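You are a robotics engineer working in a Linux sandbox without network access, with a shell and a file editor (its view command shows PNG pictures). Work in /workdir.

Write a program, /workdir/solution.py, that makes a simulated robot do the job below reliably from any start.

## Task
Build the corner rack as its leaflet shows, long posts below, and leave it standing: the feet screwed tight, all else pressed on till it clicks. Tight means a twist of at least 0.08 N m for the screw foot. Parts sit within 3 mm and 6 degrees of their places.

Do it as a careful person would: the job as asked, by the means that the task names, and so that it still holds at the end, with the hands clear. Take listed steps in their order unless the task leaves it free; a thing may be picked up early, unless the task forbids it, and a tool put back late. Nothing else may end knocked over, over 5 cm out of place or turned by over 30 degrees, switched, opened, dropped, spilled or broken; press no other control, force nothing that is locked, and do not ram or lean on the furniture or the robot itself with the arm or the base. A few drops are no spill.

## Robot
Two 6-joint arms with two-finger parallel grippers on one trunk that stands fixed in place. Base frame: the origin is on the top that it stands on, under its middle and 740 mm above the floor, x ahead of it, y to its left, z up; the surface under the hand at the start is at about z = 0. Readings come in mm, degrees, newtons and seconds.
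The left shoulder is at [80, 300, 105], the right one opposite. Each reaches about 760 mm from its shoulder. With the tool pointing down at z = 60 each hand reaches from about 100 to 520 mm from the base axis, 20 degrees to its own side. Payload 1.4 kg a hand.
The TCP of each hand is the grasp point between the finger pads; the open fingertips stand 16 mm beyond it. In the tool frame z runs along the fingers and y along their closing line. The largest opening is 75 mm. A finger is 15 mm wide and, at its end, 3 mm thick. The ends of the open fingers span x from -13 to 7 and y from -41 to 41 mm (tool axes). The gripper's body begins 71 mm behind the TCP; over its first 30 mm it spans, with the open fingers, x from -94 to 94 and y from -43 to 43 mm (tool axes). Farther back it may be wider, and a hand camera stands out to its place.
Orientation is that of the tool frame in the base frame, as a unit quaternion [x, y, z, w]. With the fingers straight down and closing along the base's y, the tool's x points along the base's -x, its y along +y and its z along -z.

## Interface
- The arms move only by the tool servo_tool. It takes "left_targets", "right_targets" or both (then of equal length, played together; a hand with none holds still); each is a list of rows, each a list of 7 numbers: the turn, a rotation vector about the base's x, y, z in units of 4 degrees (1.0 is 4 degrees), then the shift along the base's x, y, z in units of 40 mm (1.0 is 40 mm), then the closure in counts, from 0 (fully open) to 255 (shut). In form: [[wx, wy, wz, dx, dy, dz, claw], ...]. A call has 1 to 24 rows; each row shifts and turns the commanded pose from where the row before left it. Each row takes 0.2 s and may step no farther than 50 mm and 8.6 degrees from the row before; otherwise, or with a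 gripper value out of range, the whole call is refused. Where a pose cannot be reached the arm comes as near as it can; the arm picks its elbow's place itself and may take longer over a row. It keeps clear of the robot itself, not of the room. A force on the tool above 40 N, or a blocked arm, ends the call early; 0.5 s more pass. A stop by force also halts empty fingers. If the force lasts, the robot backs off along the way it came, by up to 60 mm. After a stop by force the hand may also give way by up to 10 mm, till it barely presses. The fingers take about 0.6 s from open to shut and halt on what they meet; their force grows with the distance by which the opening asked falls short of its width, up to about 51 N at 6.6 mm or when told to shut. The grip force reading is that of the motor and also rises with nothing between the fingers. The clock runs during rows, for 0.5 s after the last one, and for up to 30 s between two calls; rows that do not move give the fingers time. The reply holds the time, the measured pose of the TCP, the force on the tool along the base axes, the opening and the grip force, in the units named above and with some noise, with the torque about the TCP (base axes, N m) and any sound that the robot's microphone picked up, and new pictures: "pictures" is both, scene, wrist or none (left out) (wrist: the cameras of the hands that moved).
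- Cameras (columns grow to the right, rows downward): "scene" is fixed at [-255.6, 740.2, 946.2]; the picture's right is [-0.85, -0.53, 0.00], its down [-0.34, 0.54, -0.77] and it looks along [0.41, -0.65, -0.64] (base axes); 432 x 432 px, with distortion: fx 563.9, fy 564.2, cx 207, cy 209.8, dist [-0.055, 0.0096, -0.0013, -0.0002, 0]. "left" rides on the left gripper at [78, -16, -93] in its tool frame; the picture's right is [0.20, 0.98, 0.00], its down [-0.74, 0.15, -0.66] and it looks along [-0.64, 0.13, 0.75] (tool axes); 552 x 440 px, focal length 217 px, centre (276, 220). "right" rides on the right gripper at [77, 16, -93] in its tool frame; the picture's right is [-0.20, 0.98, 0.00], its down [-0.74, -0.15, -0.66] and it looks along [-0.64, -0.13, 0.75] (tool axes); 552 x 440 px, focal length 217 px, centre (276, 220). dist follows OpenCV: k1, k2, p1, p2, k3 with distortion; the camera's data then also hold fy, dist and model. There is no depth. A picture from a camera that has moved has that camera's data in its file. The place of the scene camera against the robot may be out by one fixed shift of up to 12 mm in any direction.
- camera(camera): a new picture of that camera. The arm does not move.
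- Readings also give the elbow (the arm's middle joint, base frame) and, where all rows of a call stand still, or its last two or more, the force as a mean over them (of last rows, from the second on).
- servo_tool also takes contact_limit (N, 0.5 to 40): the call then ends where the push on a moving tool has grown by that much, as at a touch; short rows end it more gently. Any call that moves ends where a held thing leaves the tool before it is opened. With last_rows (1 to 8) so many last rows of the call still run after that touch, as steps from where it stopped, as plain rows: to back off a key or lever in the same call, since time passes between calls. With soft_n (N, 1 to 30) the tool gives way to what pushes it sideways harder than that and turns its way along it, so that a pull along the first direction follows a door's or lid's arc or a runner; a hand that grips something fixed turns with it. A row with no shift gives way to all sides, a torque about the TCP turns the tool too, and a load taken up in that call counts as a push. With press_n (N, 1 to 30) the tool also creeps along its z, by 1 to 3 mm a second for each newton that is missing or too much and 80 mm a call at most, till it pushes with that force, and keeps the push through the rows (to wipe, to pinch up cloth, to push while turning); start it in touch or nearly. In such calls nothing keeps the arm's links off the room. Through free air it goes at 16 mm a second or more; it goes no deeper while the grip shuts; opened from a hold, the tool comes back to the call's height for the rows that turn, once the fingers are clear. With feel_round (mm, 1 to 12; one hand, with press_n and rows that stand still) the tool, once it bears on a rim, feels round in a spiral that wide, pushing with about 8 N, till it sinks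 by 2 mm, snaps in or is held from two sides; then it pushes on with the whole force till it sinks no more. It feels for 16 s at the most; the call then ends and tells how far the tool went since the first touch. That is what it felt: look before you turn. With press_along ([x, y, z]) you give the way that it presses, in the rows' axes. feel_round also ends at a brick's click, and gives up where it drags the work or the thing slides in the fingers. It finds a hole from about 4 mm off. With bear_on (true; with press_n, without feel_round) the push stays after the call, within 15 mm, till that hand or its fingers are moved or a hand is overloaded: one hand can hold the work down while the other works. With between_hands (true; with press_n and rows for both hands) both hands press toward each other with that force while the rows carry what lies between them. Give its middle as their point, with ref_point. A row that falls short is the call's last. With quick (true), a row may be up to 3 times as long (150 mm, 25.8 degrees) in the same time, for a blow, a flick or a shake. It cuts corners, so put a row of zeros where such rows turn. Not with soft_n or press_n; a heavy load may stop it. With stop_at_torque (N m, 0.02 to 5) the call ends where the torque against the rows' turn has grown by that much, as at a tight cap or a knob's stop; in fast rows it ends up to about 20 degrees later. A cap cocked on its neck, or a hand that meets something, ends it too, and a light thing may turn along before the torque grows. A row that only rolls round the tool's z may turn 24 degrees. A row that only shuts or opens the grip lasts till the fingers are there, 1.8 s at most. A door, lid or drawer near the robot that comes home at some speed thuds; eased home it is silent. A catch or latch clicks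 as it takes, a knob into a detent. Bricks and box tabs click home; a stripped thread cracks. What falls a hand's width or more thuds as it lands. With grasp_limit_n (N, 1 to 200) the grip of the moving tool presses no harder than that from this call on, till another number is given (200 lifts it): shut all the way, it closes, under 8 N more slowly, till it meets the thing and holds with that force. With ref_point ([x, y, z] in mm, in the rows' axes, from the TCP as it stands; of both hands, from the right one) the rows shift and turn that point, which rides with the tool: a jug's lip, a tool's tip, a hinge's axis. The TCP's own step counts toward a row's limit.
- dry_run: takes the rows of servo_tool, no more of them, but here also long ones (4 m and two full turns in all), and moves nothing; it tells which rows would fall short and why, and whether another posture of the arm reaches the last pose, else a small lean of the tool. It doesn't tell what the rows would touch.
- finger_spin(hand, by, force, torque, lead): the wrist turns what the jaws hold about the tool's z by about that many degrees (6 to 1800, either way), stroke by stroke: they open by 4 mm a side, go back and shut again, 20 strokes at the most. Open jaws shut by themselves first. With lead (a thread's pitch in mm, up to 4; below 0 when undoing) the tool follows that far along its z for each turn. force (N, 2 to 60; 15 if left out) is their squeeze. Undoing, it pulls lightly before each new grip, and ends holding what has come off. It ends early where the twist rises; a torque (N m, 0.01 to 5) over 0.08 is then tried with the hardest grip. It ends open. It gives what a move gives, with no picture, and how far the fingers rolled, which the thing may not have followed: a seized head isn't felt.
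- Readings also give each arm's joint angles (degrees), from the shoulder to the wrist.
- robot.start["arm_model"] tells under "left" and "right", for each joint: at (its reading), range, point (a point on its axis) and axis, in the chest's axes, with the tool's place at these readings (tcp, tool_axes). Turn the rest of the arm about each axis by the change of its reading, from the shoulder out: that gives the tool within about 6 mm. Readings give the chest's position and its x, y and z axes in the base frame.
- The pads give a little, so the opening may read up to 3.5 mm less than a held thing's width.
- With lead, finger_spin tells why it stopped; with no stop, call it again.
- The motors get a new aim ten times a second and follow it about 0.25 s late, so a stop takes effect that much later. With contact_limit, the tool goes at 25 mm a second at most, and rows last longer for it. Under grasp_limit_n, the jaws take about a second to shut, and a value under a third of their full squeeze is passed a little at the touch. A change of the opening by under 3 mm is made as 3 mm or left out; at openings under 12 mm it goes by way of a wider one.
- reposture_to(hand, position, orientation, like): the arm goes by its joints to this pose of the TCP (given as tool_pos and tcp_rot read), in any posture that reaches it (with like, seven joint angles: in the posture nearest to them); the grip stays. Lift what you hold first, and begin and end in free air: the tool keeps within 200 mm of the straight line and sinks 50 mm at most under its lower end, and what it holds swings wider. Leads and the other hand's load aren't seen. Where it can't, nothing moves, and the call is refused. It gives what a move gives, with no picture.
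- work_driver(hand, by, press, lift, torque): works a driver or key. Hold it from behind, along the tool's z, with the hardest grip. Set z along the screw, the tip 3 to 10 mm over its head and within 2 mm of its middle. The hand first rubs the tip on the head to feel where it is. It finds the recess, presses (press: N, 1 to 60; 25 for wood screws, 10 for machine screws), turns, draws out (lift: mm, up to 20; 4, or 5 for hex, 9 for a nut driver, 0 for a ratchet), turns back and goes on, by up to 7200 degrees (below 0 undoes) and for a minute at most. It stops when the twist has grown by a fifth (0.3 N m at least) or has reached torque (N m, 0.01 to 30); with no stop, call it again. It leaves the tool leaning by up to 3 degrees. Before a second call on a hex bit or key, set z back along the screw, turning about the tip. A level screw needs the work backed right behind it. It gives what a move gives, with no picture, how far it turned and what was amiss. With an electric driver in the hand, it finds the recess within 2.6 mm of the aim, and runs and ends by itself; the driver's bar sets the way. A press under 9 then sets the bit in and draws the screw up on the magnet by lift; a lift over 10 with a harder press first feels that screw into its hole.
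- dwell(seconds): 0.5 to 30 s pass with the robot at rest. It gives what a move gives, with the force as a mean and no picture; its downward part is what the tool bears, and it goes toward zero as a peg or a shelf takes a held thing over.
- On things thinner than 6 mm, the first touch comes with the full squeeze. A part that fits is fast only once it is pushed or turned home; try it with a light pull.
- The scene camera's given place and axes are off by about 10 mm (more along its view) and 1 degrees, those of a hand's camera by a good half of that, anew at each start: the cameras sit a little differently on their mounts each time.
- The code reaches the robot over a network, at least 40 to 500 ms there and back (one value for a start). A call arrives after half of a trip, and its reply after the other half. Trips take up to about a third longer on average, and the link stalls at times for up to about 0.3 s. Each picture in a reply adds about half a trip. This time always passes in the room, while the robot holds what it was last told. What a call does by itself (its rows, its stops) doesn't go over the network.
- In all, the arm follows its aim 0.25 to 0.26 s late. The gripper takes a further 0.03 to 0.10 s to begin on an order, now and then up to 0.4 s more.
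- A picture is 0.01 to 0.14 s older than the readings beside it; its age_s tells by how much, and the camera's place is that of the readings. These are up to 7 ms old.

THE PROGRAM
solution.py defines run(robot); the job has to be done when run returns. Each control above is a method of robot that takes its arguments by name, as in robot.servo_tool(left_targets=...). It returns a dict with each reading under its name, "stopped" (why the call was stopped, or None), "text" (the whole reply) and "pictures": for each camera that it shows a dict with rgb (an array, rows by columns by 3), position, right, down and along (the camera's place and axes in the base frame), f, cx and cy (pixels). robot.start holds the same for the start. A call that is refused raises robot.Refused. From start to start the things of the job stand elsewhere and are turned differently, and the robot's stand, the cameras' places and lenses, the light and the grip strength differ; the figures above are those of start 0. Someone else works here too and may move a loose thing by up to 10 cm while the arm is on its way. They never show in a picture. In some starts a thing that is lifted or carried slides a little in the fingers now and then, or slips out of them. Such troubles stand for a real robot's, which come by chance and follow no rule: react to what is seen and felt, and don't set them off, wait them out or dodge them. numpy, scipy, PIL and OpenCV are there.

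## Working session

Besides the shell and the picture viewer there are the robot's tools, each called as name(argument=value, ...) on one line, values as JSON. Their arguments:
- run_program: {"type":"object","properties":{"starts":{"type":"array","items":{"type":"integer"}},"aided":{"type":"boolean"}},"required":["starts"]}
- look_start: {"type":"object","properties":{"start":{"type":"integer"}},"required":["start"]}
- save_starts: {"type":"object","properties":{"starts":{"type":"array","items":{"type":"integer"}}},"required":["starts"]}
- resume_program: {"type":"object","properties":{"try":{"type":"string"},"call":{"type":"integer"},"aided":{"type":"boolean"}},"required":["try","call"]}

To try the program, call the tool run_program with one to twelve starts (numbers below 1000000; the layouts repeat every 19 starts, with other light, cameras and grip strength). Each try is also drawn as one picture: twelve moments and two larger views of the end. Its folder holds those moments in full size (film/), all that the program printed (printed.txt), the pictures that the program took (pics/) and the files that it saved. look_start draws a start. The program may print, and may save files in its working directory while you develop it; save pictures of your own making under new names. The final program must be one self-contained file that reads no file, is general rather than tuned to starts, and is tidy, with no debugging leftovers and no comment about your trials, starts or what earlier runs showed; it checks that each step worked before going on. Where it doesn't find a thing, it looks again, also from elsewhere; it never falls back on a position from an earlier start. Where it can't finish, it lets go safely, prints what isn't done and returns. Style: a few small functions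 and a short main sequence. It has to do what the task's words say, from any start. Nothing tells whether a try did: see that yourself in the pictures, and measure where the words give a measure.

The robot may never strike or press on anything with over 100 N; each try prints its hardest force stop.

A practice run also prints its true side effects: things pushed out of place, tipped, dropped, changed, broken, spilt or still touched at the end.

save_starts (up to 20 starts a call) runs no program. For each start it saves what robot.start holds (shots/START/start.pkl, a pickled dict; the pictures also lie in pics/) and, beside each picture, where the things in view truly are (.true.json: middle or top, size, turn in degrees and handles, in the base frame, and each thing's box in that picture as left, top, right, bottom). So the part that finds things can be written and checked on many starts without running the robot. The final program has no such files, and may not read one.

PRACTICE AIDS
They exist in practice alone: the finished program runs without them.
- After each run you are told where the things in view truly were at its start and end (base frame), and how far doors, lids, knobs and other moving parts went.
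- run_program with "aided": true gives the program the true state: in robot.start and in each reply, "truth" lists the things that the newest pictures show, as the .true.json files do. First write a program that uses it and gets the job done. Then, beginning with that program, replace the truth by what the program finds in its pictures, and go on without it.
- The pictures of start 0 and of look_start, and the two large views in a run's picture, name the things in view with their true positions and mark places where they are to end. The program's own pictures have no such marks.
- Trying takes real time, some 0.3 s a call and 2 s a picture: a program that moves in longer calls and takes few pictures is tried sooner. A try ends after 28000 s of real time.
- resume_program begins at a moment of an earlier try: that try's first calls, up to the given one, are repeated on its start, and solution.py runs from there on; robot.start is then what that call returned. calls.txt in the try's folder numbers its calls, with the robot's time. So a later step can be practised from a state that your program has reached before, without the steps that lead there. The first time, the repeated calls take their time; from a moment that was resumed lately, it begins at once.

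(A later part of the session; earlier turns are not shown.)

```bash
cd /workdir; cat src/k_rack.py src/l_main.py; cat t.py; cat xf.py dev.py; tail -5 /tmp/b.txt
```

```text
# ---------------------------------------------------------------- building upward

def in_sockets(name, tray, depth=SOCKET):
    return [(name, tray, shift(*socket, TRAY_HEIGHT - depth)) for socket in SOCKETS]


def on_posts(name, tray, post):
    return [(name, tray, shift(z=TRAY_HEIGHT + 2 * post.half[2] - 2 * SOCKET))]


# The leaflet's steps after the feet: the part, the tray that it goes on and its seat there.
STEPS = [*in_sockets("long post", "grey tray"), *on_posts("pink tray", "grey tray", LONG_POST),
         *in_sockets("short post", "pink tray"), *on_posts("white tray", "pink tray", SHORT_POST),
         *in_sockets("finial", "white tray", PEG), ("guard rail", "white tray", shift(RAIL_SOCKETS[0, 0], 0, TRAY_HEIGHT - PEG))]


def foresee(scene, site, step, part=None):
    """The errands for a step, were the rack built up to it at a site."""
    with scene.imagined():
        scene.the("grey tray").pose = site
        for name, tray, seat in STEPS[:step]:
            next(p for p in scene.loose(name) if p is not part).fit(scene.the(tray), seat)
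        name, tray, seat = STEPS[step]
        return errands_for(scene, [part or scene.loose(name)[0]], scene.the(tray).pose @ seat)


def lying(part):
    """The way to lie on the table, with its middle over the origin, that is nearest to how a part is turned now."""
    poses = turn(1, {TRAY: 0, TOP_TRAY: 0, RAIL: 72}.get(part.shape, 90)) @ turn(2, np.arange(0, 360, 2) * (len(equals(part.shape)) > 1))
    T = poses[np.argmax(poses[:, 2, :3] @ part.pose[2, :3])] @ shift(*-part.shape.middle)
    return shift(z=-place(T, np.vstack(part.shape.pieces))[:, 2].min()) @ T


def detour_cost(errand):
    """The cost of an errand if its part is first laid down somewhere handy."""
    from_above = lean(lying(errand.part) @ errand.ways[:, None] @ errand.grips.tool).max(0) > 158
    return errand.grips.style[from_above].min(initial=np.inf) + (30 if lean(errand.part.pose) < 30 else 8)


def choose_site(scene):
    """Where the rack is best built: clear of the other things, and so that the hands can bring all of them."""
    tray = scene.the("grey tray")
    x, y, yaw = grid(np.arange(260, 421, 20), np.arange(-140, 21, 20), np.arange(0, 360, 15))
    sites = shift(x, y, FOOT_HEIGHT) @ turn(2, yaw) @ shift(-SOCKETS[:, 0].mean())
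    outlines, crowding = place(sites, TRAY.skin[::9])[..., :2], np.hypot(x - 330, y + 50) / 100
    for part in scene.parts:
        if not part.rides_on(tray):
            apart = cKDTree(place(part.pose, part.shape.skin)[:, :2]).query(outlines)[0].min(1)
            crowding += np.where(apart < 22, 4 if part.shape in (FINIAL, RAIL) else np.inf, 0) + 60 / np.maximum(apart, 22)
    best, least = None, np.inf
    for _ in range(80):
        k = crowding.argmin()
        cost = crowding[k]
        log = []  # DEV
        for step in (11, 7, 3, 10, 9, 8):
            if cost + 2 * (step > 8) < least:
                errands = foresee(scene, sites[k], step)
                detour = min(map(detour_cost, errands))
                cost += detour / 4 if STEPS[step][0] == "finial" else min(errands[0].cost, detour)
                log.append((round(float(errands[0].cost), 1), round(float(detour), 1)))  # DEV
            else:
                cost = np.inf
        if cost < least:
            best, least = sites[k], cost
            chosen = x[k], y[k], yaw[k], round(crowding[k], 1), round(cost, 1), log  # DEV
        crowding[np.hypot(x - x[k], y - y[k]) + 3 * np.abs(yaw - yaw[k]) < 45] = np.inf
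    if best is None:
        raise Trouble("there is no room to build the rack")
    print("   site", *chosen)  # DEV
    return best


def free_up(scene, part):
    """Ways to lift a part; one that is hemmed in is first pushed out."""
    if "tray" in part.name:
        return grips_for(part.shape)
    for tolerated in (5, 5, 5, 6, 6, 7, 8, np.inf):
        grips = rough_grips(part)
        if min(best_ways(arm, grips, part.pose, scene.obstacles(arm, part), 1).style.min(initial=np.inf) for arm in scene.arms) < tolerated:
            return grips
        try:
            push_out(scene, part)
        except Unreachable:
            continue
        park_both(scene)
        take_stock(scene, part.middle)
    raise Trouble(f"the fingers cannot get round the {part.name}")


def lay_ready(scene, errands, keep_free=()):
    """Lays a part down so that one of its errands becomes easy."""
    part, count = errands[0].part, 2500

    def awkwardness(T):
        in_the_way = keep_free and clearances([(part.shape, T[None])], keep_free).min() < 15
        return np.inf if in_the_way else min(errand.plan(T)[0] for errand in errands)

    grips = free_up(scene, part)
    x, y, yaw = RANDOM.uniform([130, -520, 0], [540, 260, 360], (count, 3)).T
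    spots = shift(x, y) @ turn(2, yaw) @ lying(part)
    reach = np.abs(norm(spots[:, :3, 3] - min(errands, key=detour_cost).arm.base) - 290)
    relocate(scene, part, spots[np.argsort(reach + norm(spots[:, :3, 3] - part.middle) / 3)], awkwardness, grips)


def clear_site(scene, site):
    """Lays out the rail and the finials that are near the site, so that they can be fetched once the rack stands."""
    footprint = [(TRAY, shift(z=-FOOT_HEIGHT) @ site)]
    for step, part in zip((11, 8, 9, 10), scene.named("guard rail") + scene.named("finial")):
        apart = TRAY.distance(place(inv(footprint[0][1]) @ part.pose, part.shape.skin), 200).min()
        errands = foresee(scene, site, step, part) if apart < 110 else None
        if errands and (apart < 15 or errands[0].cost > 12):
            lay_ready(scene, errands, footprint)


def stand_up(scene):
    """Stands the grey tray on its feet where the rack is best built."""
    tray, site = scene.the("grey tray"), choose_site(scene)
    clear_site(scene, site)
    if lean(tray.pose) > 90:
        turn_over(scene, tray, site)
    elif norm(gap(tray.pose, site, TRAY.middle)) > 20:
        relocate(scene, tray, site[None], lambda T: 0, grips_for(TRAY))
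    if lean(tray.pose) > 6:
        raise Trouble("the grey tray does not stand on its feet")


def take_for(scene, name, goal):
    """Picks up a part in a way that suits its goal, laying it down differently first if need be."""
    for _ in range(3):
        errands = errands_for(scene, scene.loose(name), goal)
        if errands[0].cost < min(12 + min(map(detour_cost, errands)), 99):
            print("==", name, errands[0].arm.name, errands[0].part.middle, round(errands[0].cost, 1), "tilt", round(180 - lean(errands[0].grip.tool)))  # DEV
            fetch(scene, errands[0].arm, errands[0].part, errands[0].grip)
            return errands[0].arm, errands[0].part
        lay_ready(scene, [errand for errand in errands if errand.part is errands[0].part])
    raise Trouble(f"the {name} cannot be taken in a way that suits its place")


def line_up(scene, arm, part, tray, goal):
    """Measures a held part against the tray under it, with both hands' cameras."""
    arm.settle(shift(z=RISE) @ goal @ inv(part.offset), 3)
    shots, points = [arm.look()], place(goal, part.shape.skin[::len(part.shape.skin) // 30])
    for reading in choose_views(scene, arm.other, points, 1, [part], [shots[0].camera[:3, 3]]):
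        travel(scene, arm.other, reading)
        shots.append(arm.other.look())
    measure_together(scene, arm, part, tray, shots)
    park(scene, arm.other)


def put_in(scene, name, tray, seat):
    """Brings a part and lowers it into its sockets. Returns it, with the hand that still holds it."""
    arm, part = take_for(scene, name, tray.pose @ seat)
    goal = carry(scene, arm, part, tray.pose @ seat)
    seat, point = inv(tray.pose) @ goal, push_point(part)
    for _ in range(4):
        line_up(scene, arm, part, tray, tray.pose @ seat)
        if touch_down(arm, tray.pose @ seat @ inv(part.offset), spot(part.offset, point)) < 8:
            part.fit(tray, seat)
            return arm, part
    raise Trouble(f"the {name} does not go into its socket")


def push_point(part):
    """The point of a part that lies in the middle of its pegs or sockets."""
    lower_end = np.array([0, 0, 2 * part.shape.middle[2] * ("post" in part.name and lean(part.pose) > 90)])
    return np.r_[SOCKETS.mean(0), FLOOR_TOP] if "tray" in part.name else lower_end


def push_costs(arm, tools):
    """How much a push that makes a part click would strain the arm's joints."""
    return np.nan_to_num(np.abs(arm.strain(tools, 22 * UP, TIP)).max(-1), nan=np.inf)


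def push_till_click(arm, part):
    """Pushes down from where the tool is, ever harder. The part is fast once a click is heard."""
    tool, clicks = arm.pose, arm.link.snaps
    for force in range(10, 33, 4):
        aim = arm.leaning(shift(z=gap(arm.pose, tool, TIP)[5].clip(-6, 0)) @ tool, -force * UP, TIP)
        if np.abs(aim - arm.reading).max() < 14 and not part.fast:
            arm.follow([aim], 4, 2)
            part.fast = arm.link.snaps > clicks
            print("      push", force, part.fast, gap(arm.pose, tool, TIP), arm.read("ft_force"), np.abs(arm.aim - arm.reading).max().round(1)) if part.fast or force == 30 else 0  # DEV
    arm.follow([arm.model.reading_for(tool)], 6)


def press_from_above(scene, part):
    """Presses a tray on with the fingertips, or takes a new grip on another part and pushes that home."""
    options = []
    for arm in scene.arms:
        if "tray" in part.name:
            tools = inv(part.pose) @ shift(z=2) @ touches(arm, place(part.pose, [push_point(part)]), np.arange(0, 50, 8))
            grips, obstacles = Grips.of(tools, 0, 0, SHUT), scene.obstacles(arm)
        else:
            grips, obstacles = grips_for(part.shape), scene.obstacles(arm, part)
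        for way in equals(part.shape):
            ways = best_ways(arm, grips._replace(tool=way @ grips.tool), part.pose, obstacles, 1000)
            costs = ways.style + push_costs(arm, part.pose @ ways.tool) / 2
            options += [(costs.min(), arm, ways.only(costs.argmin()))] if len(costs) else []
    if not options:
        raise Trouble(f"no hand can press on the {part.name}")
    cost, arm, grip = min(options, key=lambda option: option[0])
    print("   press", part.name, arm.name, round(cost, 1), "tilt", round(180 - lean(part.pose @ grip.tool)), push_costs(arm, part.pose @ grip.tool))  # DEV
    if "tray" in part.name:
        touch_down(arm, hover_over(scene, arm, part, part.pose @ grip.tool), TIP)
    else:
        grasp(scene, arm, part, grip)
    push_till_click(arm, part)
    release(arm, grip.opening)


def press_on(scene, name, tray_name, seat):
    """Does one step of the leaflet: sets a part in its place and pushes till it clicks."""
    tray = scene.the(tray_name)
    part = scene.seated(tray, seat)
    if part is None:
        arm, part = put_in(scene, name, tray, seat)
        if "tray" not in name and push_costs(arm, arm.pose) < 11:
            push_till_click(arm, part)
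        release(arm, part.grip.opening)
    if not part.fast:
        park_both(scene)
        press_from_above(scene, part)
    if not part.fast:
        raise Missing(part, "did not click")


# ---------------------------------------------------------------- the job

def free_hands(scene):
    """Takes both hands away. What they hold goes back to where it came from; what they have dropped counts as lost."""
    held = {part.carrier: part for part in scene.parts if part.carrier in scene.arms}
    for arm in sorted(scene.arms, key=lambda a: (a in held, a is scene.arms[0])):
        part = held.get(arm)
        if part and arm.opening > 0.4 * part.grip.width:
            set_down(scene, arm, part, part.origin)
        elif part:
            part.hand_to(None)
            part.pose, part.lost = shift(z=10 - part.middle[2]) @ part.pose, True
            arm.open_to(part.grip.opening)
        elif arm.claw == 255:
            release(arm, arm.opening + SPARE)
        elif scene.free(arm, arm.reading[None])[0] < MARGIN:
            arm.follow([arm.reading], 15)
            arm.glide(arm.pose @ shift(z=-BACK / 2))
    park_both(scene)


def level_rack(scene):
    """Takes out the lean and the height that measurements have given to the grey tray and all that is on it."""
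    grey = scene.the("grey tray")
    top = max((p for p in scene.parts if "tray" in p.name and p.root is grey), key=lambda p: p.middle[2])
    if min(lean(grey.pose), 180 - lean(grey.pose)) < 5:
        rise = (inv(grey.pose) @ top.pose)[2, 3] + FOOT_HEIGHT * (lean(grey.pose) < 90)
        top.shift_to(shift(z=rise) @ laid_flat(top.pose, TRAY))


def persist(scene, step, *arguments):
    """Does a step; after any trouble it frees the hands, looks again and takes the step up anew."""
    trouble = None
    for _ in range(7):
        try:
            if trouble:
                free_hands(scene)
                suspects = [p for p in scene.parts if p.lost] + [getattr(trouble, "part", scene.the("grey tray"))]
                take_stock(scene, suspects[0].middle)
            level_rack(scene)
            step(scene, *arguments)
            return free_hands(scene)
        except Trouble as caught:
            trouble = caught
            print(f"{trouble}; trying again")
            _tb.print_exc(file=_lf[0], limit=-4) if isinstance(trouble, Stopped) else 0  # DEV
    raise trouble


def leaflet(scene):
    """The steps of the job in their order, each with its name."""
    tray, arm = scene.the("grey tray"), scene.arms[1]
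    sockets = sorted(SOCKETS, key=lambda socket: norm(spot(tray.pose, [*socket, 0]) - arm.base))
    return [*[("foot", screw_foot, socket) for socket in sockets], ("turning the grey tray over", stand_up),
            *[(step[0], press_on, *step) for step in STEPS]]


def run(robot):
    scene, to_do = None, [("all of the rack",)]
    try:
        scene = first_stock(Link(robot))
        to_do = leaflet(scene)
        while to_do:
            persist(scene, *to_do[0][1:])
            to_do.pop(0)
        print("The rack stands: the feet are tight and all else has clicked home.")
    except Trouble as trouble:
        print(f"Stopping, as {trouble}. Not done: {', '.join(step[0] for step in to_do)}.")
        if scene:
            with contextlib.suppress(Trouble):
                free_hands(scene)
from off import *
import sys,lib
def fetch(sc,arm,part,grip): pass
def set_down(sc,arm,part,goal): part.carrier,part.offset=None,goal
def push_out(sc,part):
    old=lib.travel,lib.measure
    class Done(Exception): pass
    arm=sc.arms[1]; mv=[]
    def stop(w):
        fr=sys._getframe(1).f_locals; mv.append(fr['stroke']-7*unit(fr['stroke'])); raise Done
    for a in sc.arms: a.open_to=stop
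    try: _po(sc,part)
    except Done: part.pose=shift(*mv[0])@part.pose
_po=lib.push_out
lib.fetch=fetch; lib.set_down=set_down; lib.park=lambda *a:None; lib.push_out=push_out; lib.take_stock=lambda *a:None
for st in map(int,sys.argv[1:]):
    sc,L,R=stock(st); tray=sc.the('grey tray'); print('== START',st,'rail',sc.the('guard rail').middle); t0=time.time()
    try:
        for socket,foot in zip(SOCKETS,sc.named('foot')): foot.fit(tray,shift(*socket,12)@turn(0,180)); foot.fast=True
        tray.pose=handy_spots(tray,SOCKETS[0])[sc.room_for(tray,handy_spots(tray,SOCKETS[0]))>20][0]
        site=choose_site(sc); t1=time.time()
        clear_site(sc,site); plan_handover(sc,tray,site); tray.pose=site
        for name,tn,seat in STEPS:
            arm,part=take_for(sc,name,sc.the(tn).pose@seat); part.fit(sc.the(tn),seat)
        print('   OK %.0f %.0f s'%(t1-t0,time.time()-t1),flush=True)
    except Trouble as e: print('   FAIL',e,flush=True)
def experiment(robot):
    x=X(robot); sc=x.scene; steps=leaflet(sc); n=sum(p.fast for p in sc.parts); n+=n>3 or lean(sc.the('grey tray').pose)<90
    if 'STATE' not in globals(): x.mark('stock')
    for k,step in list(enumerate(steps))[n:globals().get('UPTO',99)]:
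        print('STEP',k,step[0],'call',len(robot.log)-1,'t',x.link.state['time']); persist(sc,*step[1:]); x.mark(k)
    say('DONE')


# ======== DEV
import pickle as _pk, time as _t, traceback as _tb
np.set_printoptions(precision=1,suppress=True,linewidth=200)
say=print; _lf=[]
def print(*a,**k):
    if not _lf: _lf.append(open('log.txt','w'))
    say(*a,file=_lf[0],flush=True)
class Rec:
    def __init__(s,robot):
        s._r=robot; s.start=robot.start; s.Refused=robot.Refused; s.log=[dict(robot.start,call='start',kw={})]
    def __getattr__(s,n):
        def f(**kw):
            r=getattr(s._r,n)(**kw); s.log.append(dict(r,call=n,kw=kw))
            odd={k[:70]:str(v)[:70] for k,v in r.items() if not k.startswith(('left_','right_','chest','truth','pictures','text','right joints','left joints','time','stopped in','stops so','taken')) and v is not None}
            if odd: print('   #',len(s.log)-1,odd)
            return r
        return f
    def save(s): _pk.dump(s.log,open('log.pkl','wb'))
def run(robot):
    robot=Rec(robot); t0=_t.time()
    try: experiment(robot)
    except Exception as e: print(_tb.format_exc()); say('EXC',repr(e),[f.name for f in _tb.extract_tb(e.__traceback__)][2:])
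    say('calls',len(robot.log),'real %.0f'%(_t.time()-t0)); robot.save()
_first_stock=first_stock
def first_stock(link):
    for st in globals().get('STOCKS',[]):
        if max(np.abs(a.reading-d['home']).max() for a,d in zip(link.arms,st['arms']))<0.08:
            sc=restore(link,st)
            for a in link.arms: a.aim=a.reading; a.follow([polar(a,*RAISED),polar(a,*PARKED)])
            return sc
    return _first_stock(link)
class X:
    def __init__(s,robot):
        s.robot=robot
        if 'STATE' in globals():
            st=dict(robot.start) if 'left_tool_pos' in robot.start else robot.dwell(seconds=0.5); p=dict(right=[1,0,0],down=[0,1,0],along=[0,0,1],position=[0,0,0]); robot.start=dict(st,pictures=dict(left=p,right=p))
            s.link=Link(robot); s.L,s.R=s.link.arms; s.scene=restore(s.link,STATE)
        else: s.link=Link(robot); s.L,s.R=s.link.arms; s.scene=first_stock(s.link)
    def now(s,*ns):
        r=s.robot.camera(camera='scene'); return [t for t in r.get('truth',[]) if any(n in t['name'] for n in ns)]
    def show(s,tag,a,*ns,zmin=-1):
        print(len(s.robot.log)-1,tag,a.pose[:3,3],'w',a.opening,'F',a.read('ft_force'),a.read('ft_torque'),' '.join('%d,%d,%d/%d/%d'%(*t['centre'],t['yaw'],t['tilt']) for t in s.now(*ns) if t['centre'][2]>zmin) if ns else '')
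    def mark(s,tag):
        sc=s.scene; idx=lambda c: None if c is None else c.name if isinstance(c,Arm) else sc.parts.index(c)
        names={id(v):k for k,v in globals().items() if isinstance(v,Shape)}
        st=dict(arms=[dict(home=a.model.home,mount=a.model.given_mount,errors=a.model.errors,aim=a.aim,claw=a.claw,tone=a.table_tone) for a in s.link.arms],
                parts=[(p.name,names[id(p.shape)],idx(p.carrier),p.offset,p.fitted,p.fast) for p in sc.parts],fixtures=[f[0].pieces[0] for f in sc.fixtures])
        _pk.dump(st,open(f'state_{tag}.pkl','wb')); print('MARK',tag,'call',len(s.robot.log)-1); say(tag,len(s.robot.log)-1,end='; ')
def restore(link,st):
    for a,d in zip(link.arms,st['arms']):
        a.model=Calibration(a.base,d['home'],d['mount'],d['errors']); a.aim,a.claw,a.table_tone=d['aim'],d['claw'],d['tone']
    sc=Scene(link.arms); sc.fixtures=[solid(c) for c in st['fixtures'] if c[:,2].min()>-50]
    for n,sh,c,T,f,*g in st['parts']: sc.parts.append(Part(n,globals()[sh],T)); sc.parts[-1].fitted=f; sc.parts[-1].fast=g[0] if g else f
    for p,(n,sh,c,T,f,*g) in zip(sc.parts,st['parts']): p.carrier=None if c is None else [a for a in link.arms if a.name==c][0] if isinstance(c,str) else sc.parts[c]
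    return sc
== finial left [201.2  49.6  10.5] 3.5 tilt 72
   relocate finial right [ 543.6 -493.    10.5] [ 308.2 -220.6   10.5] [12.5 13.9 15.6 15.3 12.8]
== finial right [ 308.2 -220.6   10.5] 4.3 tilt 64
== guard rail right [ 434.5 -401.3   28.8] 1.9 tilt 47
   OK 30 26 s
```

```bash
cd /workdir; cat /tmp/a.txt /tmp/b.txt | grep -v '^== \(long\|short\|pink\|white\)' | cut -c1-220; ps aux | grep python | head
```

```text
== START 0 rail [ 451.  -481.     5.7]
   site 300 -120 75 6.3 26.5 [(inf, 9.0), (2.2, inf), (1.4, 30.4), (inf, 10.2), (4.4, 10.2), (inf, 10.3)]
   handover 0.9257941614825183 0.9257941614825183 [284.3 -11.6 198.7] [0.4 0.9 0.2] 0.12270268086621527
== finial right [ 198.6 -199.9   10.5] 4.7 tilt 72
   relocate finial right [ 217.5 -393.6   10.5] [ 402.4 -224.    10.5] [14.2 11.9 13.9 11.8 12. ]
== finial right [ 402.4 -224.    10.5] 5.0 tilt 80
   relocate finial right [ 548.3 -391.7   10.5] [166.3  47.4  10.5] [17.7 14.1 10.6 15.5 13.9]
== finial right [166.3  47.4  10.5] 4.5 tilt 80
   relocate guard rail right [ 451.  -481.     5.7] [164.9 -90.    3.8] [10.6  9.5  9.9  9.6  8.4]
== guard rail right [164.9 -90.    3.8] 4.0 tilt 61
   OK 30 21 s
== START 1 rail [ 451.1 -183.3    4.1]
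   site 300 -140 60 6.3 26.0 [(inf, 9.0), (1.6, inf), (1.4, 30.4), (inf, 10.2), (inf, 10.2), (inf, 10.3)]
   relocate guard rail right [ 451.1 -183.3    4.1] [ 368.3 -271.2    3.8] [8.6 8.5 8.4 8.6 9.1 6.4 6.4 6.7 6.6 6.6]
   handover 1.1535613551587063 1.1535613551587063 [230.3   5.3 208.3] [0.4 0.9 0.2] 0.18616807078162623
   relocate finial right [ 148.3 -430.1   10.5] [153.1  45.2  10.5] [ 9.9  9.3 12.   9.6 11.6]
== finial right [153.1  45.2  10.5] 4.4 tilt 90
   relocate finial right [ 453.3 -354.3   10.5] [ 425.1 -297.9   10.5] [ 9.3 13.1  8.9  9.8  8.7]
== finial right [ 425.1 -297.9   10.5] 4.8 tilt 80
   relocate finial right [ 545.5 -461.9   10.5] [ 425.9 -308.1   10.5] [12.1 10.9 10.  13.3 14.5]
== finial right [ 425.9 -308.1   10.5] 5.3 tilt 80
== guard rail right [ 368.3 -271.2    3.8] 4.6 tilt 61
   OK 28 18 s
== START 2 rail [ 515.4 -361.7   14.3]
   site 400 -40 75 6.3 20.5 [(3.3, 9.0), (1.9, inf), (1.4, inf), (inf, 10.3), (4.4, 10.2), (inf, 10.1)]
   handover 1.1675575417801882 1.178350207301532 [312.1  60.8 187.4] [-0.5  0.8  0.1] 2.004178074913515
   relocate finial right [ 215.3 -210.2   10.5] [175.2  40.9  10.5] [11.2  8.5 12.3  9.  11.7  8.1  7.   6.8  6.9  8.3]
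== finial right [175.2  40.9  10.5] 4.0 tilt 90
== finial left [244.4 -46.5  10.5] 4.4 tilt 90
   push out finial [ 321.5 -438.5   10.5] [-29.3   6.2   0. ] 10.624226709208132
   push out finial [ 292.1 -432.3   10.5] [-99.8   7.    0. ] 8.828121701729062
   push out finial [ 222.3 -427.4   10.5] [-28.2  10.3   0. ] 14.221925951204845
   relocate finial right [ 194.1 -417.1   10.5] [ 260.2 -111.6   10.5] [15.6 14.4 10.8 13.2 13.7]
== finial right [ 260.2 -111.6   10.5] 3.8 tilt 64
== guard rail right [ 515.4 -361.7   14.3] 3.3 tilt 47
   OK 26 22 s
== START 3 rail [ 488.4 -410.5   27.6]
   site 320 -140 210 6.9 19.8 [(0.9, inf), (2.8, inf), (1.6, 30.6), (inf, 10.2), (4.7, 10.2), (inf, 10.2)]
   handover 1.4282293168865534 1.4282293168865534 [311.3  30.  198.5] [-0.3  0.9  0.2] 3.9255710961923693
   relocate finial right [ 197.3 -414.6   10.5] [170.8  22.9  10.5] [9.9 9.7 9.1 7.1 8.4]
== finial left [170.8  22.9  10.5] 3.5 tilt 72
== finial right [ 494.3 -221.3   10.5] 4.7 tilt 80
   push out finial [ 302.  -524.2   10.5] [-219.5   15.3    0. ] 8.747045317542785
   push out finial [ 232.2 -519.3   10.5] [-88.3  46.9   0. ] 8.314806028777737
   relocate finial right [ 170.4 -486.4   10.5] [ 160.4 -467.4   10.5] [ 8.4  9.2 10.6 12.7 12.7]
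== finial right [ 160.4 -467.4   10.5] 4.2 tilt 72
== guard rail right [ 488.4 -410.5   27.6] 0.9 tilt 45
   OK 20 16 s
== START 4 rail [493.3 -99.7   4. ]
   site 260 -80 45 7.7 33.5 [(inf, 9.0), (1.8, inf), (1.7, 30.4), (inf, 10.2), (inf, 32.4), (6.6, 10.2)]
   relocate guard rail right [493.3 -99.7   4. ] [464.6 -74.2   3.8] [8.9 9.9 7.5 7.8 8.4 8.8 8.2 7.3 7.3 7.2]
   handover 1.2050825840398098 1.2050825840398098 [283.6 -23.1 229. ] [-0.1  1.  -0.2] 5.814556961014965
== finial right [ 207.8 -211.6   10.5] 6.6 tilt 90
   push out finial [ 276.  -421.5   10.5] [-99.8   7.    0. ] 12.753760766063234
   relocate finial right [ 206.2 -416.6   10.5] [222.3  71.5  10.5] [16.5 11.5 16.5 15.5 14.5]
== finial left [222.3  71.5  10.5] 4.9 tilt 64
   FAIL the fingers cannot get round the finial
== START 5 rail [ 488.2 -411.2   28.2]
   site 420 -140 165 7.5 20.4 [(1.6, inf), (1.9, inf), (1.5, 30.5), (inf, 10.2), (6.3, 10.3), (inf, 10.3)]
   handover 1.2140864763380717 1.2140864763380717 [336.8 -32.4 225.2] [0.5 0.8 0.3] 0.8839785326875642
   relocate finial right [ 208.4 -404.    10.6] [256.5 -92.5  10.5] [14.  11.6 10.9 10.1  9.1]
== finial right [256.5 -92.5  10.5] 3.6 tilt 72
== finial right [ 245.1 -151.3   10.5] 6.3 tilt 60
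   relocate finial right [ 240.5 -510.8   10.5] [ 189.1 -439.9   10.5] [19.4 19.1 16.1 15.8 16.2]
== finial right [ 189.1 -439.9   10.5] 7.6 tilt 80
== guard rail right [ 488.2 -411.2   28.2] 1.6 tilt 60
   OK 32 116 s
== START 6 rail [ 509.1 -376.3    3.8]
   site 260 -60 45 6.0 26.1 [(inf, 9.0), (1.7, inf), (1.7, 30.5), (9.8, 10.2), (inf, 10.4), (inf, 10.2)]
   handover 0.8063328232924547 0.8063328232924547 [345.5   1.1 239.2] [-0.1  1.  -0.1] 1.886773598250688
== finial right [ 173.9 -231.6   10.5] 8.7 tilt 90
   push out finial [ 386.8 -420.4   10.5] [-29.9   2.1   0. ] 10.06074530542933
   push out finial [ 356.8 -418.3   10.5] [-149.6   10.5    0. ] 9.36098327191357
   push out finial [ 287.  -413.4   10.5] [-99.8  -7.    0. ] 15.835384783421263
   relocate finial right [ 217.2 -418.3   10.5] [288.9 126.   10.5] [15.7 15.5 17.3 13.3 16.7]
== finial left [288.9 126.   10.5] 3.8 tilt 64
   relocate finial right [512.4 -93.3  10.5] [ 400.3 -162.4   10.5] [15.2 15.5 17.3 15.3 16.3 11.5 14.  11.7 10.8 13. ]
== finial right [ 400.3 -162.4   10.5] 6.1 tilt 90
   relocate guard rail right [ 509.1 -376.3    3.8] [ 412.3 -128.3    3.8] [9.5 8.6 9.6 8.8 8.7]
== guard rail right [ 412.3 -128.3    3.8] 4.3 tilt 61
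   OK 41 31 s
== START 7 rail [ 487.7 -447.6   28. ]
   site 340 -140 180 7.4 21.3 [(1.8, inf), (3.0, inf), (1.4, 30.5), (inf, 10.2), (inf, 10.3), (inf, 10.2)]
   relocate finial right [ 493.7 -124.6   10.5] [324.6 108.2  10.5] [13.3  9.5 12.9 15.7 10.6 11.3  7.8  8.8  8.3  9. ]
   relocate finial right [ 181.6 -249.9   10.5] [ 357.7 -278.9   10.5] [10.3  9.4 17.9 12.7 10.7  9.1  8.3  7.4  8.2  8.6]
   handover 1.1597534247101966 1.1597534247101966 [357.9  66.9 155.3] [0.1 1.  0.3] 3.7211326818001345
== finial right [324.6 108.2  10.5] 4.0 tilt 64
== finial right [ 357.7 -278.9   10.5] 4.8 tilt 72
   relocate finial right [ 503.  -239.9   10.6] [ 413.7 -291.9   10.5] [14.2 12.   9.9 11.4 11.2]
== finial right [ 413.7 -291.9   10.5] 6.5 tilt 80
== guard rail right [ 487.7 -447.6   28. ] 1.8 tilt 47
   OK 20 37 s
== START 8 rail [ 459.3 -292.9   23.9]
   site 360 -20 195 7.3 19.9 [(1.1, inf), (2.4, inf), (1.4, 30.6), (inf, 10.2), (inf, 10.3), (inf, 10.2)]
   relocate finial left [233.3 -82.2  10.5] [213.3  32.3  10.5] [6.9 7.6 8.4 6.8 7.7 8.3 8.2 8.5 9.2 7.2]
   handover 1.3147883514172838 1.3147883514172838 [369.1  10.1 184.9] [0.3 0.9 0.3] 5.117186660215793
== finial left [213.3  32.3  10.5] 3.8 tilt 72
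   push out finial [ 400.7 -397.7   10.5] [-29.9  -2.1   0. ] 14.993152784871492
   push out finial [ 370.8 -399.8   10.5] [29.7  4.2  0. ] 15.100074550420654
   push out finial [ 400.5 -395.6   10.5] [-29.9  -2.1   0. ] 18.398773351253034
   push out finial [ 370.6 -397.7   10.5] [-29.9  -2.1   0. ] 19.996737685644632
   push out finial [ 340.6 -399.8   10.5] [-29.9  -2.1   0. ] 20.43437851824309
   FAIL the fingers cannot get round the finial
== START 9 rail [ 489.9 -311.    24.4]
   site 380 -80 150 7.3 20.8 [(2.5, inf), (2.1, inf), (1.2, 30.4), (5.5, 10.3), (inf, 10.2), (inf, 10.2)]
   relocate finial right [ 466.7 -207.    10.5] [220.6 -23.7  10.5] [13.7 13.1 14.1 12.8 12.9 15.3 12.7  8.6  9.   9.4]
   handover 1.1259569533637688 1.1259569533637688 [312.9  54.9 155.8] [0.1 1.  0.1] 1.0792234556770657
== finial right [220.6 -23.7  10.5] 3.7 tilt 72
== finial right [172.3 -95.8  10.5] 4.6 tilt 100
   push out finial [ 229.4 -432.3   10.5] [-29.3   6.2   0. ] 12.861686165202395
   push out finial [ 200.  -426.    10.5] [-28.2  10.3   0. ] 13.971669725196243
   relocate finial right [ 171.8 -415.8   10.5] [165.4  37.2  10.5] [ 9.6  9.7 12.1  9.7 11. ]
== finial left [165.4  37.2  10.5] 3.7 tilt 64
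== guard rail right [ 489.9 -311.    24.4] 2.5 tilt 52
   OK 22 51 s
== START 10 rail [ 465.7 -316.3   24.7]
   site 320 -40 225 7.2 20.1 [(0.9, 32.1), (2.8, inf), (1.5, 31.2), (inf, 10.3), (inf, 10.3), (4.9, 10.2)]
   relocate finial right [ 363.5 -206.3   10.6] [181.2 -22.7  10.5] [13.9 13.1 16.1 13.  18.3 10.7 14.6 11.3 15.3 10.2]
   relocate finial right [ 225.6 -207.1   10.5] [ 197.7 -177.6   10.5] [12.3 11.3 12.5 12.5 14.4 10.   9.3 10.2  9.3  8.5]
   handover 1.2716116515454954 1.2716116515454954 [256.   46.8 172.1] [0.2 1.  0.2] 4.985519991065627
== finial right [ 197.7 -177.6   10.5] 4.3 tilt 72
== finial right [ 489.6 -125.2   10.5] 4.5 tilt 80
== finial left [181.2 -22.7  10.5] 5.4 tilt 80
== guard rail right [ 465.7 -316.3   24.7] 0.9 tilt 45
   OK 38 33 s
== START 11 rail [ 203.1 -137.1    3.9]
   site 420 -60 105 6.9 27.4 [(inf, 9.2), (2.2, inf), (1.5, inf), (inf, 10.2), (inf, 10.3), (inf, 10.1)]
   FAIL there is no better place for the guard rail
== START 12 rail [ 275.7 -108.8    3.9]
   site 420 -100 90 11.4 27.1 [(4.3, 9.1), (2.1, inf), (1.7, 31.4), (4.5, 10.3), (3.9, 10.3), (inf, 10.1)]
   handover 1.7275431633131364 1.7275431633131364 [281.4 -64.8 159.9] [ 0.4  0.9 -0.1] 3.2738890733839243
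== finial right [186.  -73.1  10.5] 3.7 tilt 72
== finial right [ 193.  -171.4   10.5] 4.0 tilt 90
   relocate finial right [ 381.4 -419.5   10.5] [199.4  51.   10.5] [12.  10.5 11.3 10.7 10.4]
== finial left [199.4  51.   10.5] 3.8 tilt 64
== guard rail right [ 275.7 -108.8    3.9] 4.3 tilt 60
   OK 17 7 s
== START 13 rail [ 458.3 -316.1   24.2]
   site 420 -100 135 7.6 20.8 [(2.4, inf), (1.7, inf), (1.4, 30.5), (inf, 10.2), (inf, 10.2), (inf, 10.2)]
   handover 1.3443741403038558 1.3443741403038558 [270.1  19.6 163.8] [-0.3  0.9 -0.2] 0.13692827539675534
   push out finial [ 188.  -289.9   10.5] [  5.2 149.9   0. ] 10.873740515298934
   relocate finial right [ 190.5 -220.    10.5] [211.8 -43.9  10.5] [11.9 10.8 12.5 13.2 14.3 11.3  9.   8.9  8.5 10.1]
== finial right [211.8 -43.9  10.5] 3.7 tilt 72
   relocate finial right [ 307.5 -430.5   10.6] [231.7  65.3  10.5] [14.6 10.6 15.5 11.3 10.3]
== finial left [231.7  65.3  10.5] 3.6 tilt 64
   push out finial [ 408.4 -430.9   10.5] [-149.6   10.5    0. ] 8.769308887531608
   relocate finial right [ 338.6 -426.    10.5] [182.3  30.4  10.5] [11.3 11.9 13.6 10.5 17. ]
== finial left [182.3  30.4  10.5] 3.6 tilt 72
== guard rail right [ 458.3 -316.1   24.2] 2.4 tilt 50
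   OK 21 19 s
== START 14 rail [ 402.3 -420.2   24.6]
   site 260 -140 195 6.9 21.4 [(2.7, inf), (2.6, inf), (1.5, 30.7), (inf, 10.2), (inf, 10.4), (inf, 10.2)]
   handover 1.1205762833305886 1.1205762833305886 [287.7 -22.  229.2] [0.2 0.9 0.3] 1.909619529635842
   relocate finial right [ 384.7 -301.9   10.5] [231.   67.9  10.5] [9.1 7.2 8.1 7.4 9.8]
== finial left [231.   67.9  10.5] 3.5 tilt 72
   push out finial [ 283.2 -538.3   10.5] [-219.5   15.3    0. ] 10.55620901810666
   push out finial [ 213.4 -533.4   10.5] [-215.2   45.7    0. ] 10.638377906009634
   push out finial [ 144.9 -518.9   10.5] [-215.2   45.7    0. ] 10.861415607066334
   relocate finial right [  76.4 -504.3   10.5] [ 347.3 -248.2   10.5] [12.1 11.  12.2 12.8 13.3]
== finial right [ 347.3 -248.2   10.5] 4.7 tilt 72
   relocate finial right [ 468.4 -183.7   10.6] [ 389.6 -254.6   10.5] [18.9 10.9 10.5 11.7 16.1 11.8  9.2 11.8 10.2  9.1]
== finial right [ 389.6 -254.6   10.5] 5.7 tilt 80
== guard rail right [ 402.3 -420.2   24.6] 2.7 tilt 52
   OK 18 24 s
== START 15 rail [ 457.9 -420.5   28.7]
   site 300 -140 195 7.7 23.4 [(2.0, inf), (4.0, inf), (2.0, 30.5), (inf, 10.2), (6.2, 10.3), (inf, 10.2)]
   relocate finial right [ 174.  -112.2   10.5] [172.9 -52.7  10.5] [ 9.8 11.3  9.2  9.6  8.8 10.7  9.5  8.6  8.2 10.8]
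   handover 1.358138436903805 1.358138436903805 [241.1 -55.8 231.5] [0.5 0.8 0.3] 3.401700725791038
== finial left [172.9 -52.7  10.5] 5.3 tilt 80
== finial right [ 170.5 -356.2   10.5] 6.2 tilt 80
   FAIL the fingers cannot get round the finial
== START 16 rail [ 421.5 -390.4   15.9]
   site 420 -120 105 9.7 29.7 [(inf, 9.4), (1.5, inf), (1.4, 30.7), (4.6, 10.2), (inf, 10.3), (inf, 10.2)]
   handover 1.5669137829610769 1.5669137829610769 [376.6 -10.1 224.4] [0.1 1.  0. ] 5.593777429867568
== finial right [259.8 -54.2  10.5] 3.7 tilt 64
   relocate finial right [ 210.7 -296.6   10.5] [200.1  23.6  10.5] [13.7 13.7 13.2 13.1 12.9  8.5  9.2  8.6  8.3  9.8]
== finial right [200.1  23.6  10.5] 4.0 tilt 90
   relocate finial right [ 563.  -337.4   10.5] [285.6  99.8  10.5] [10.1 10.7 13.4 11.7 10.5]
== finial left [285.6  99.8  10.5] 3.7 tilt 72
   FAIL there is no better place for the guard rail
== START 17 rail [ 434.5 -401.3   28.8]
   site 420 -120 150 6.6 19.1 [(1.9, inf), (1.7, inf), (1.2, 30.5), (inf, 10.2), (inf, 10.2), (inf, 10.2)]
   handover 1.1212936597444985 1.2029566738002528 [331.3   5.6 186.9] [0.  1.  0.1] 0.12803195660191657
   relocate finial right [ 187.3 -209.4   10.5] [233.9 -70.7  10.5] [11.5 10.5  8.1 14.4  8.2  7.7  7.  11.9  6.9  6.8]
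== finial right [233.9 -70.7  10.5] 3.7 tilt 72
   push out finial [ 342.9 -535.1   10.5] [-215.2   45.7    0. ] 7.717123034769455
   relocate finial right [ 274.5 -520.5   10.5] [201.2  49.6  10.5] [12.  13.2 10.3 12.1 10.7]
== finial left [201.2  49.6  10.5] 3.5 tilt 72
   relocate finial right [ 543.6 -493.    10.5] [ 308.2 -220.6   10.5] [12.5 13.9 15.6 15.3 12.8]
== finial right [ 308.2 -220.6   10.5] 4.3 tilt 64
== guard rail right [ 434.5 -401.3   28.8] 1.9 tilt 47
   OK 30 26 s
agent     5490  0.0  0.0   4320  2616 ?        S    21:28   0:00 grep python
```

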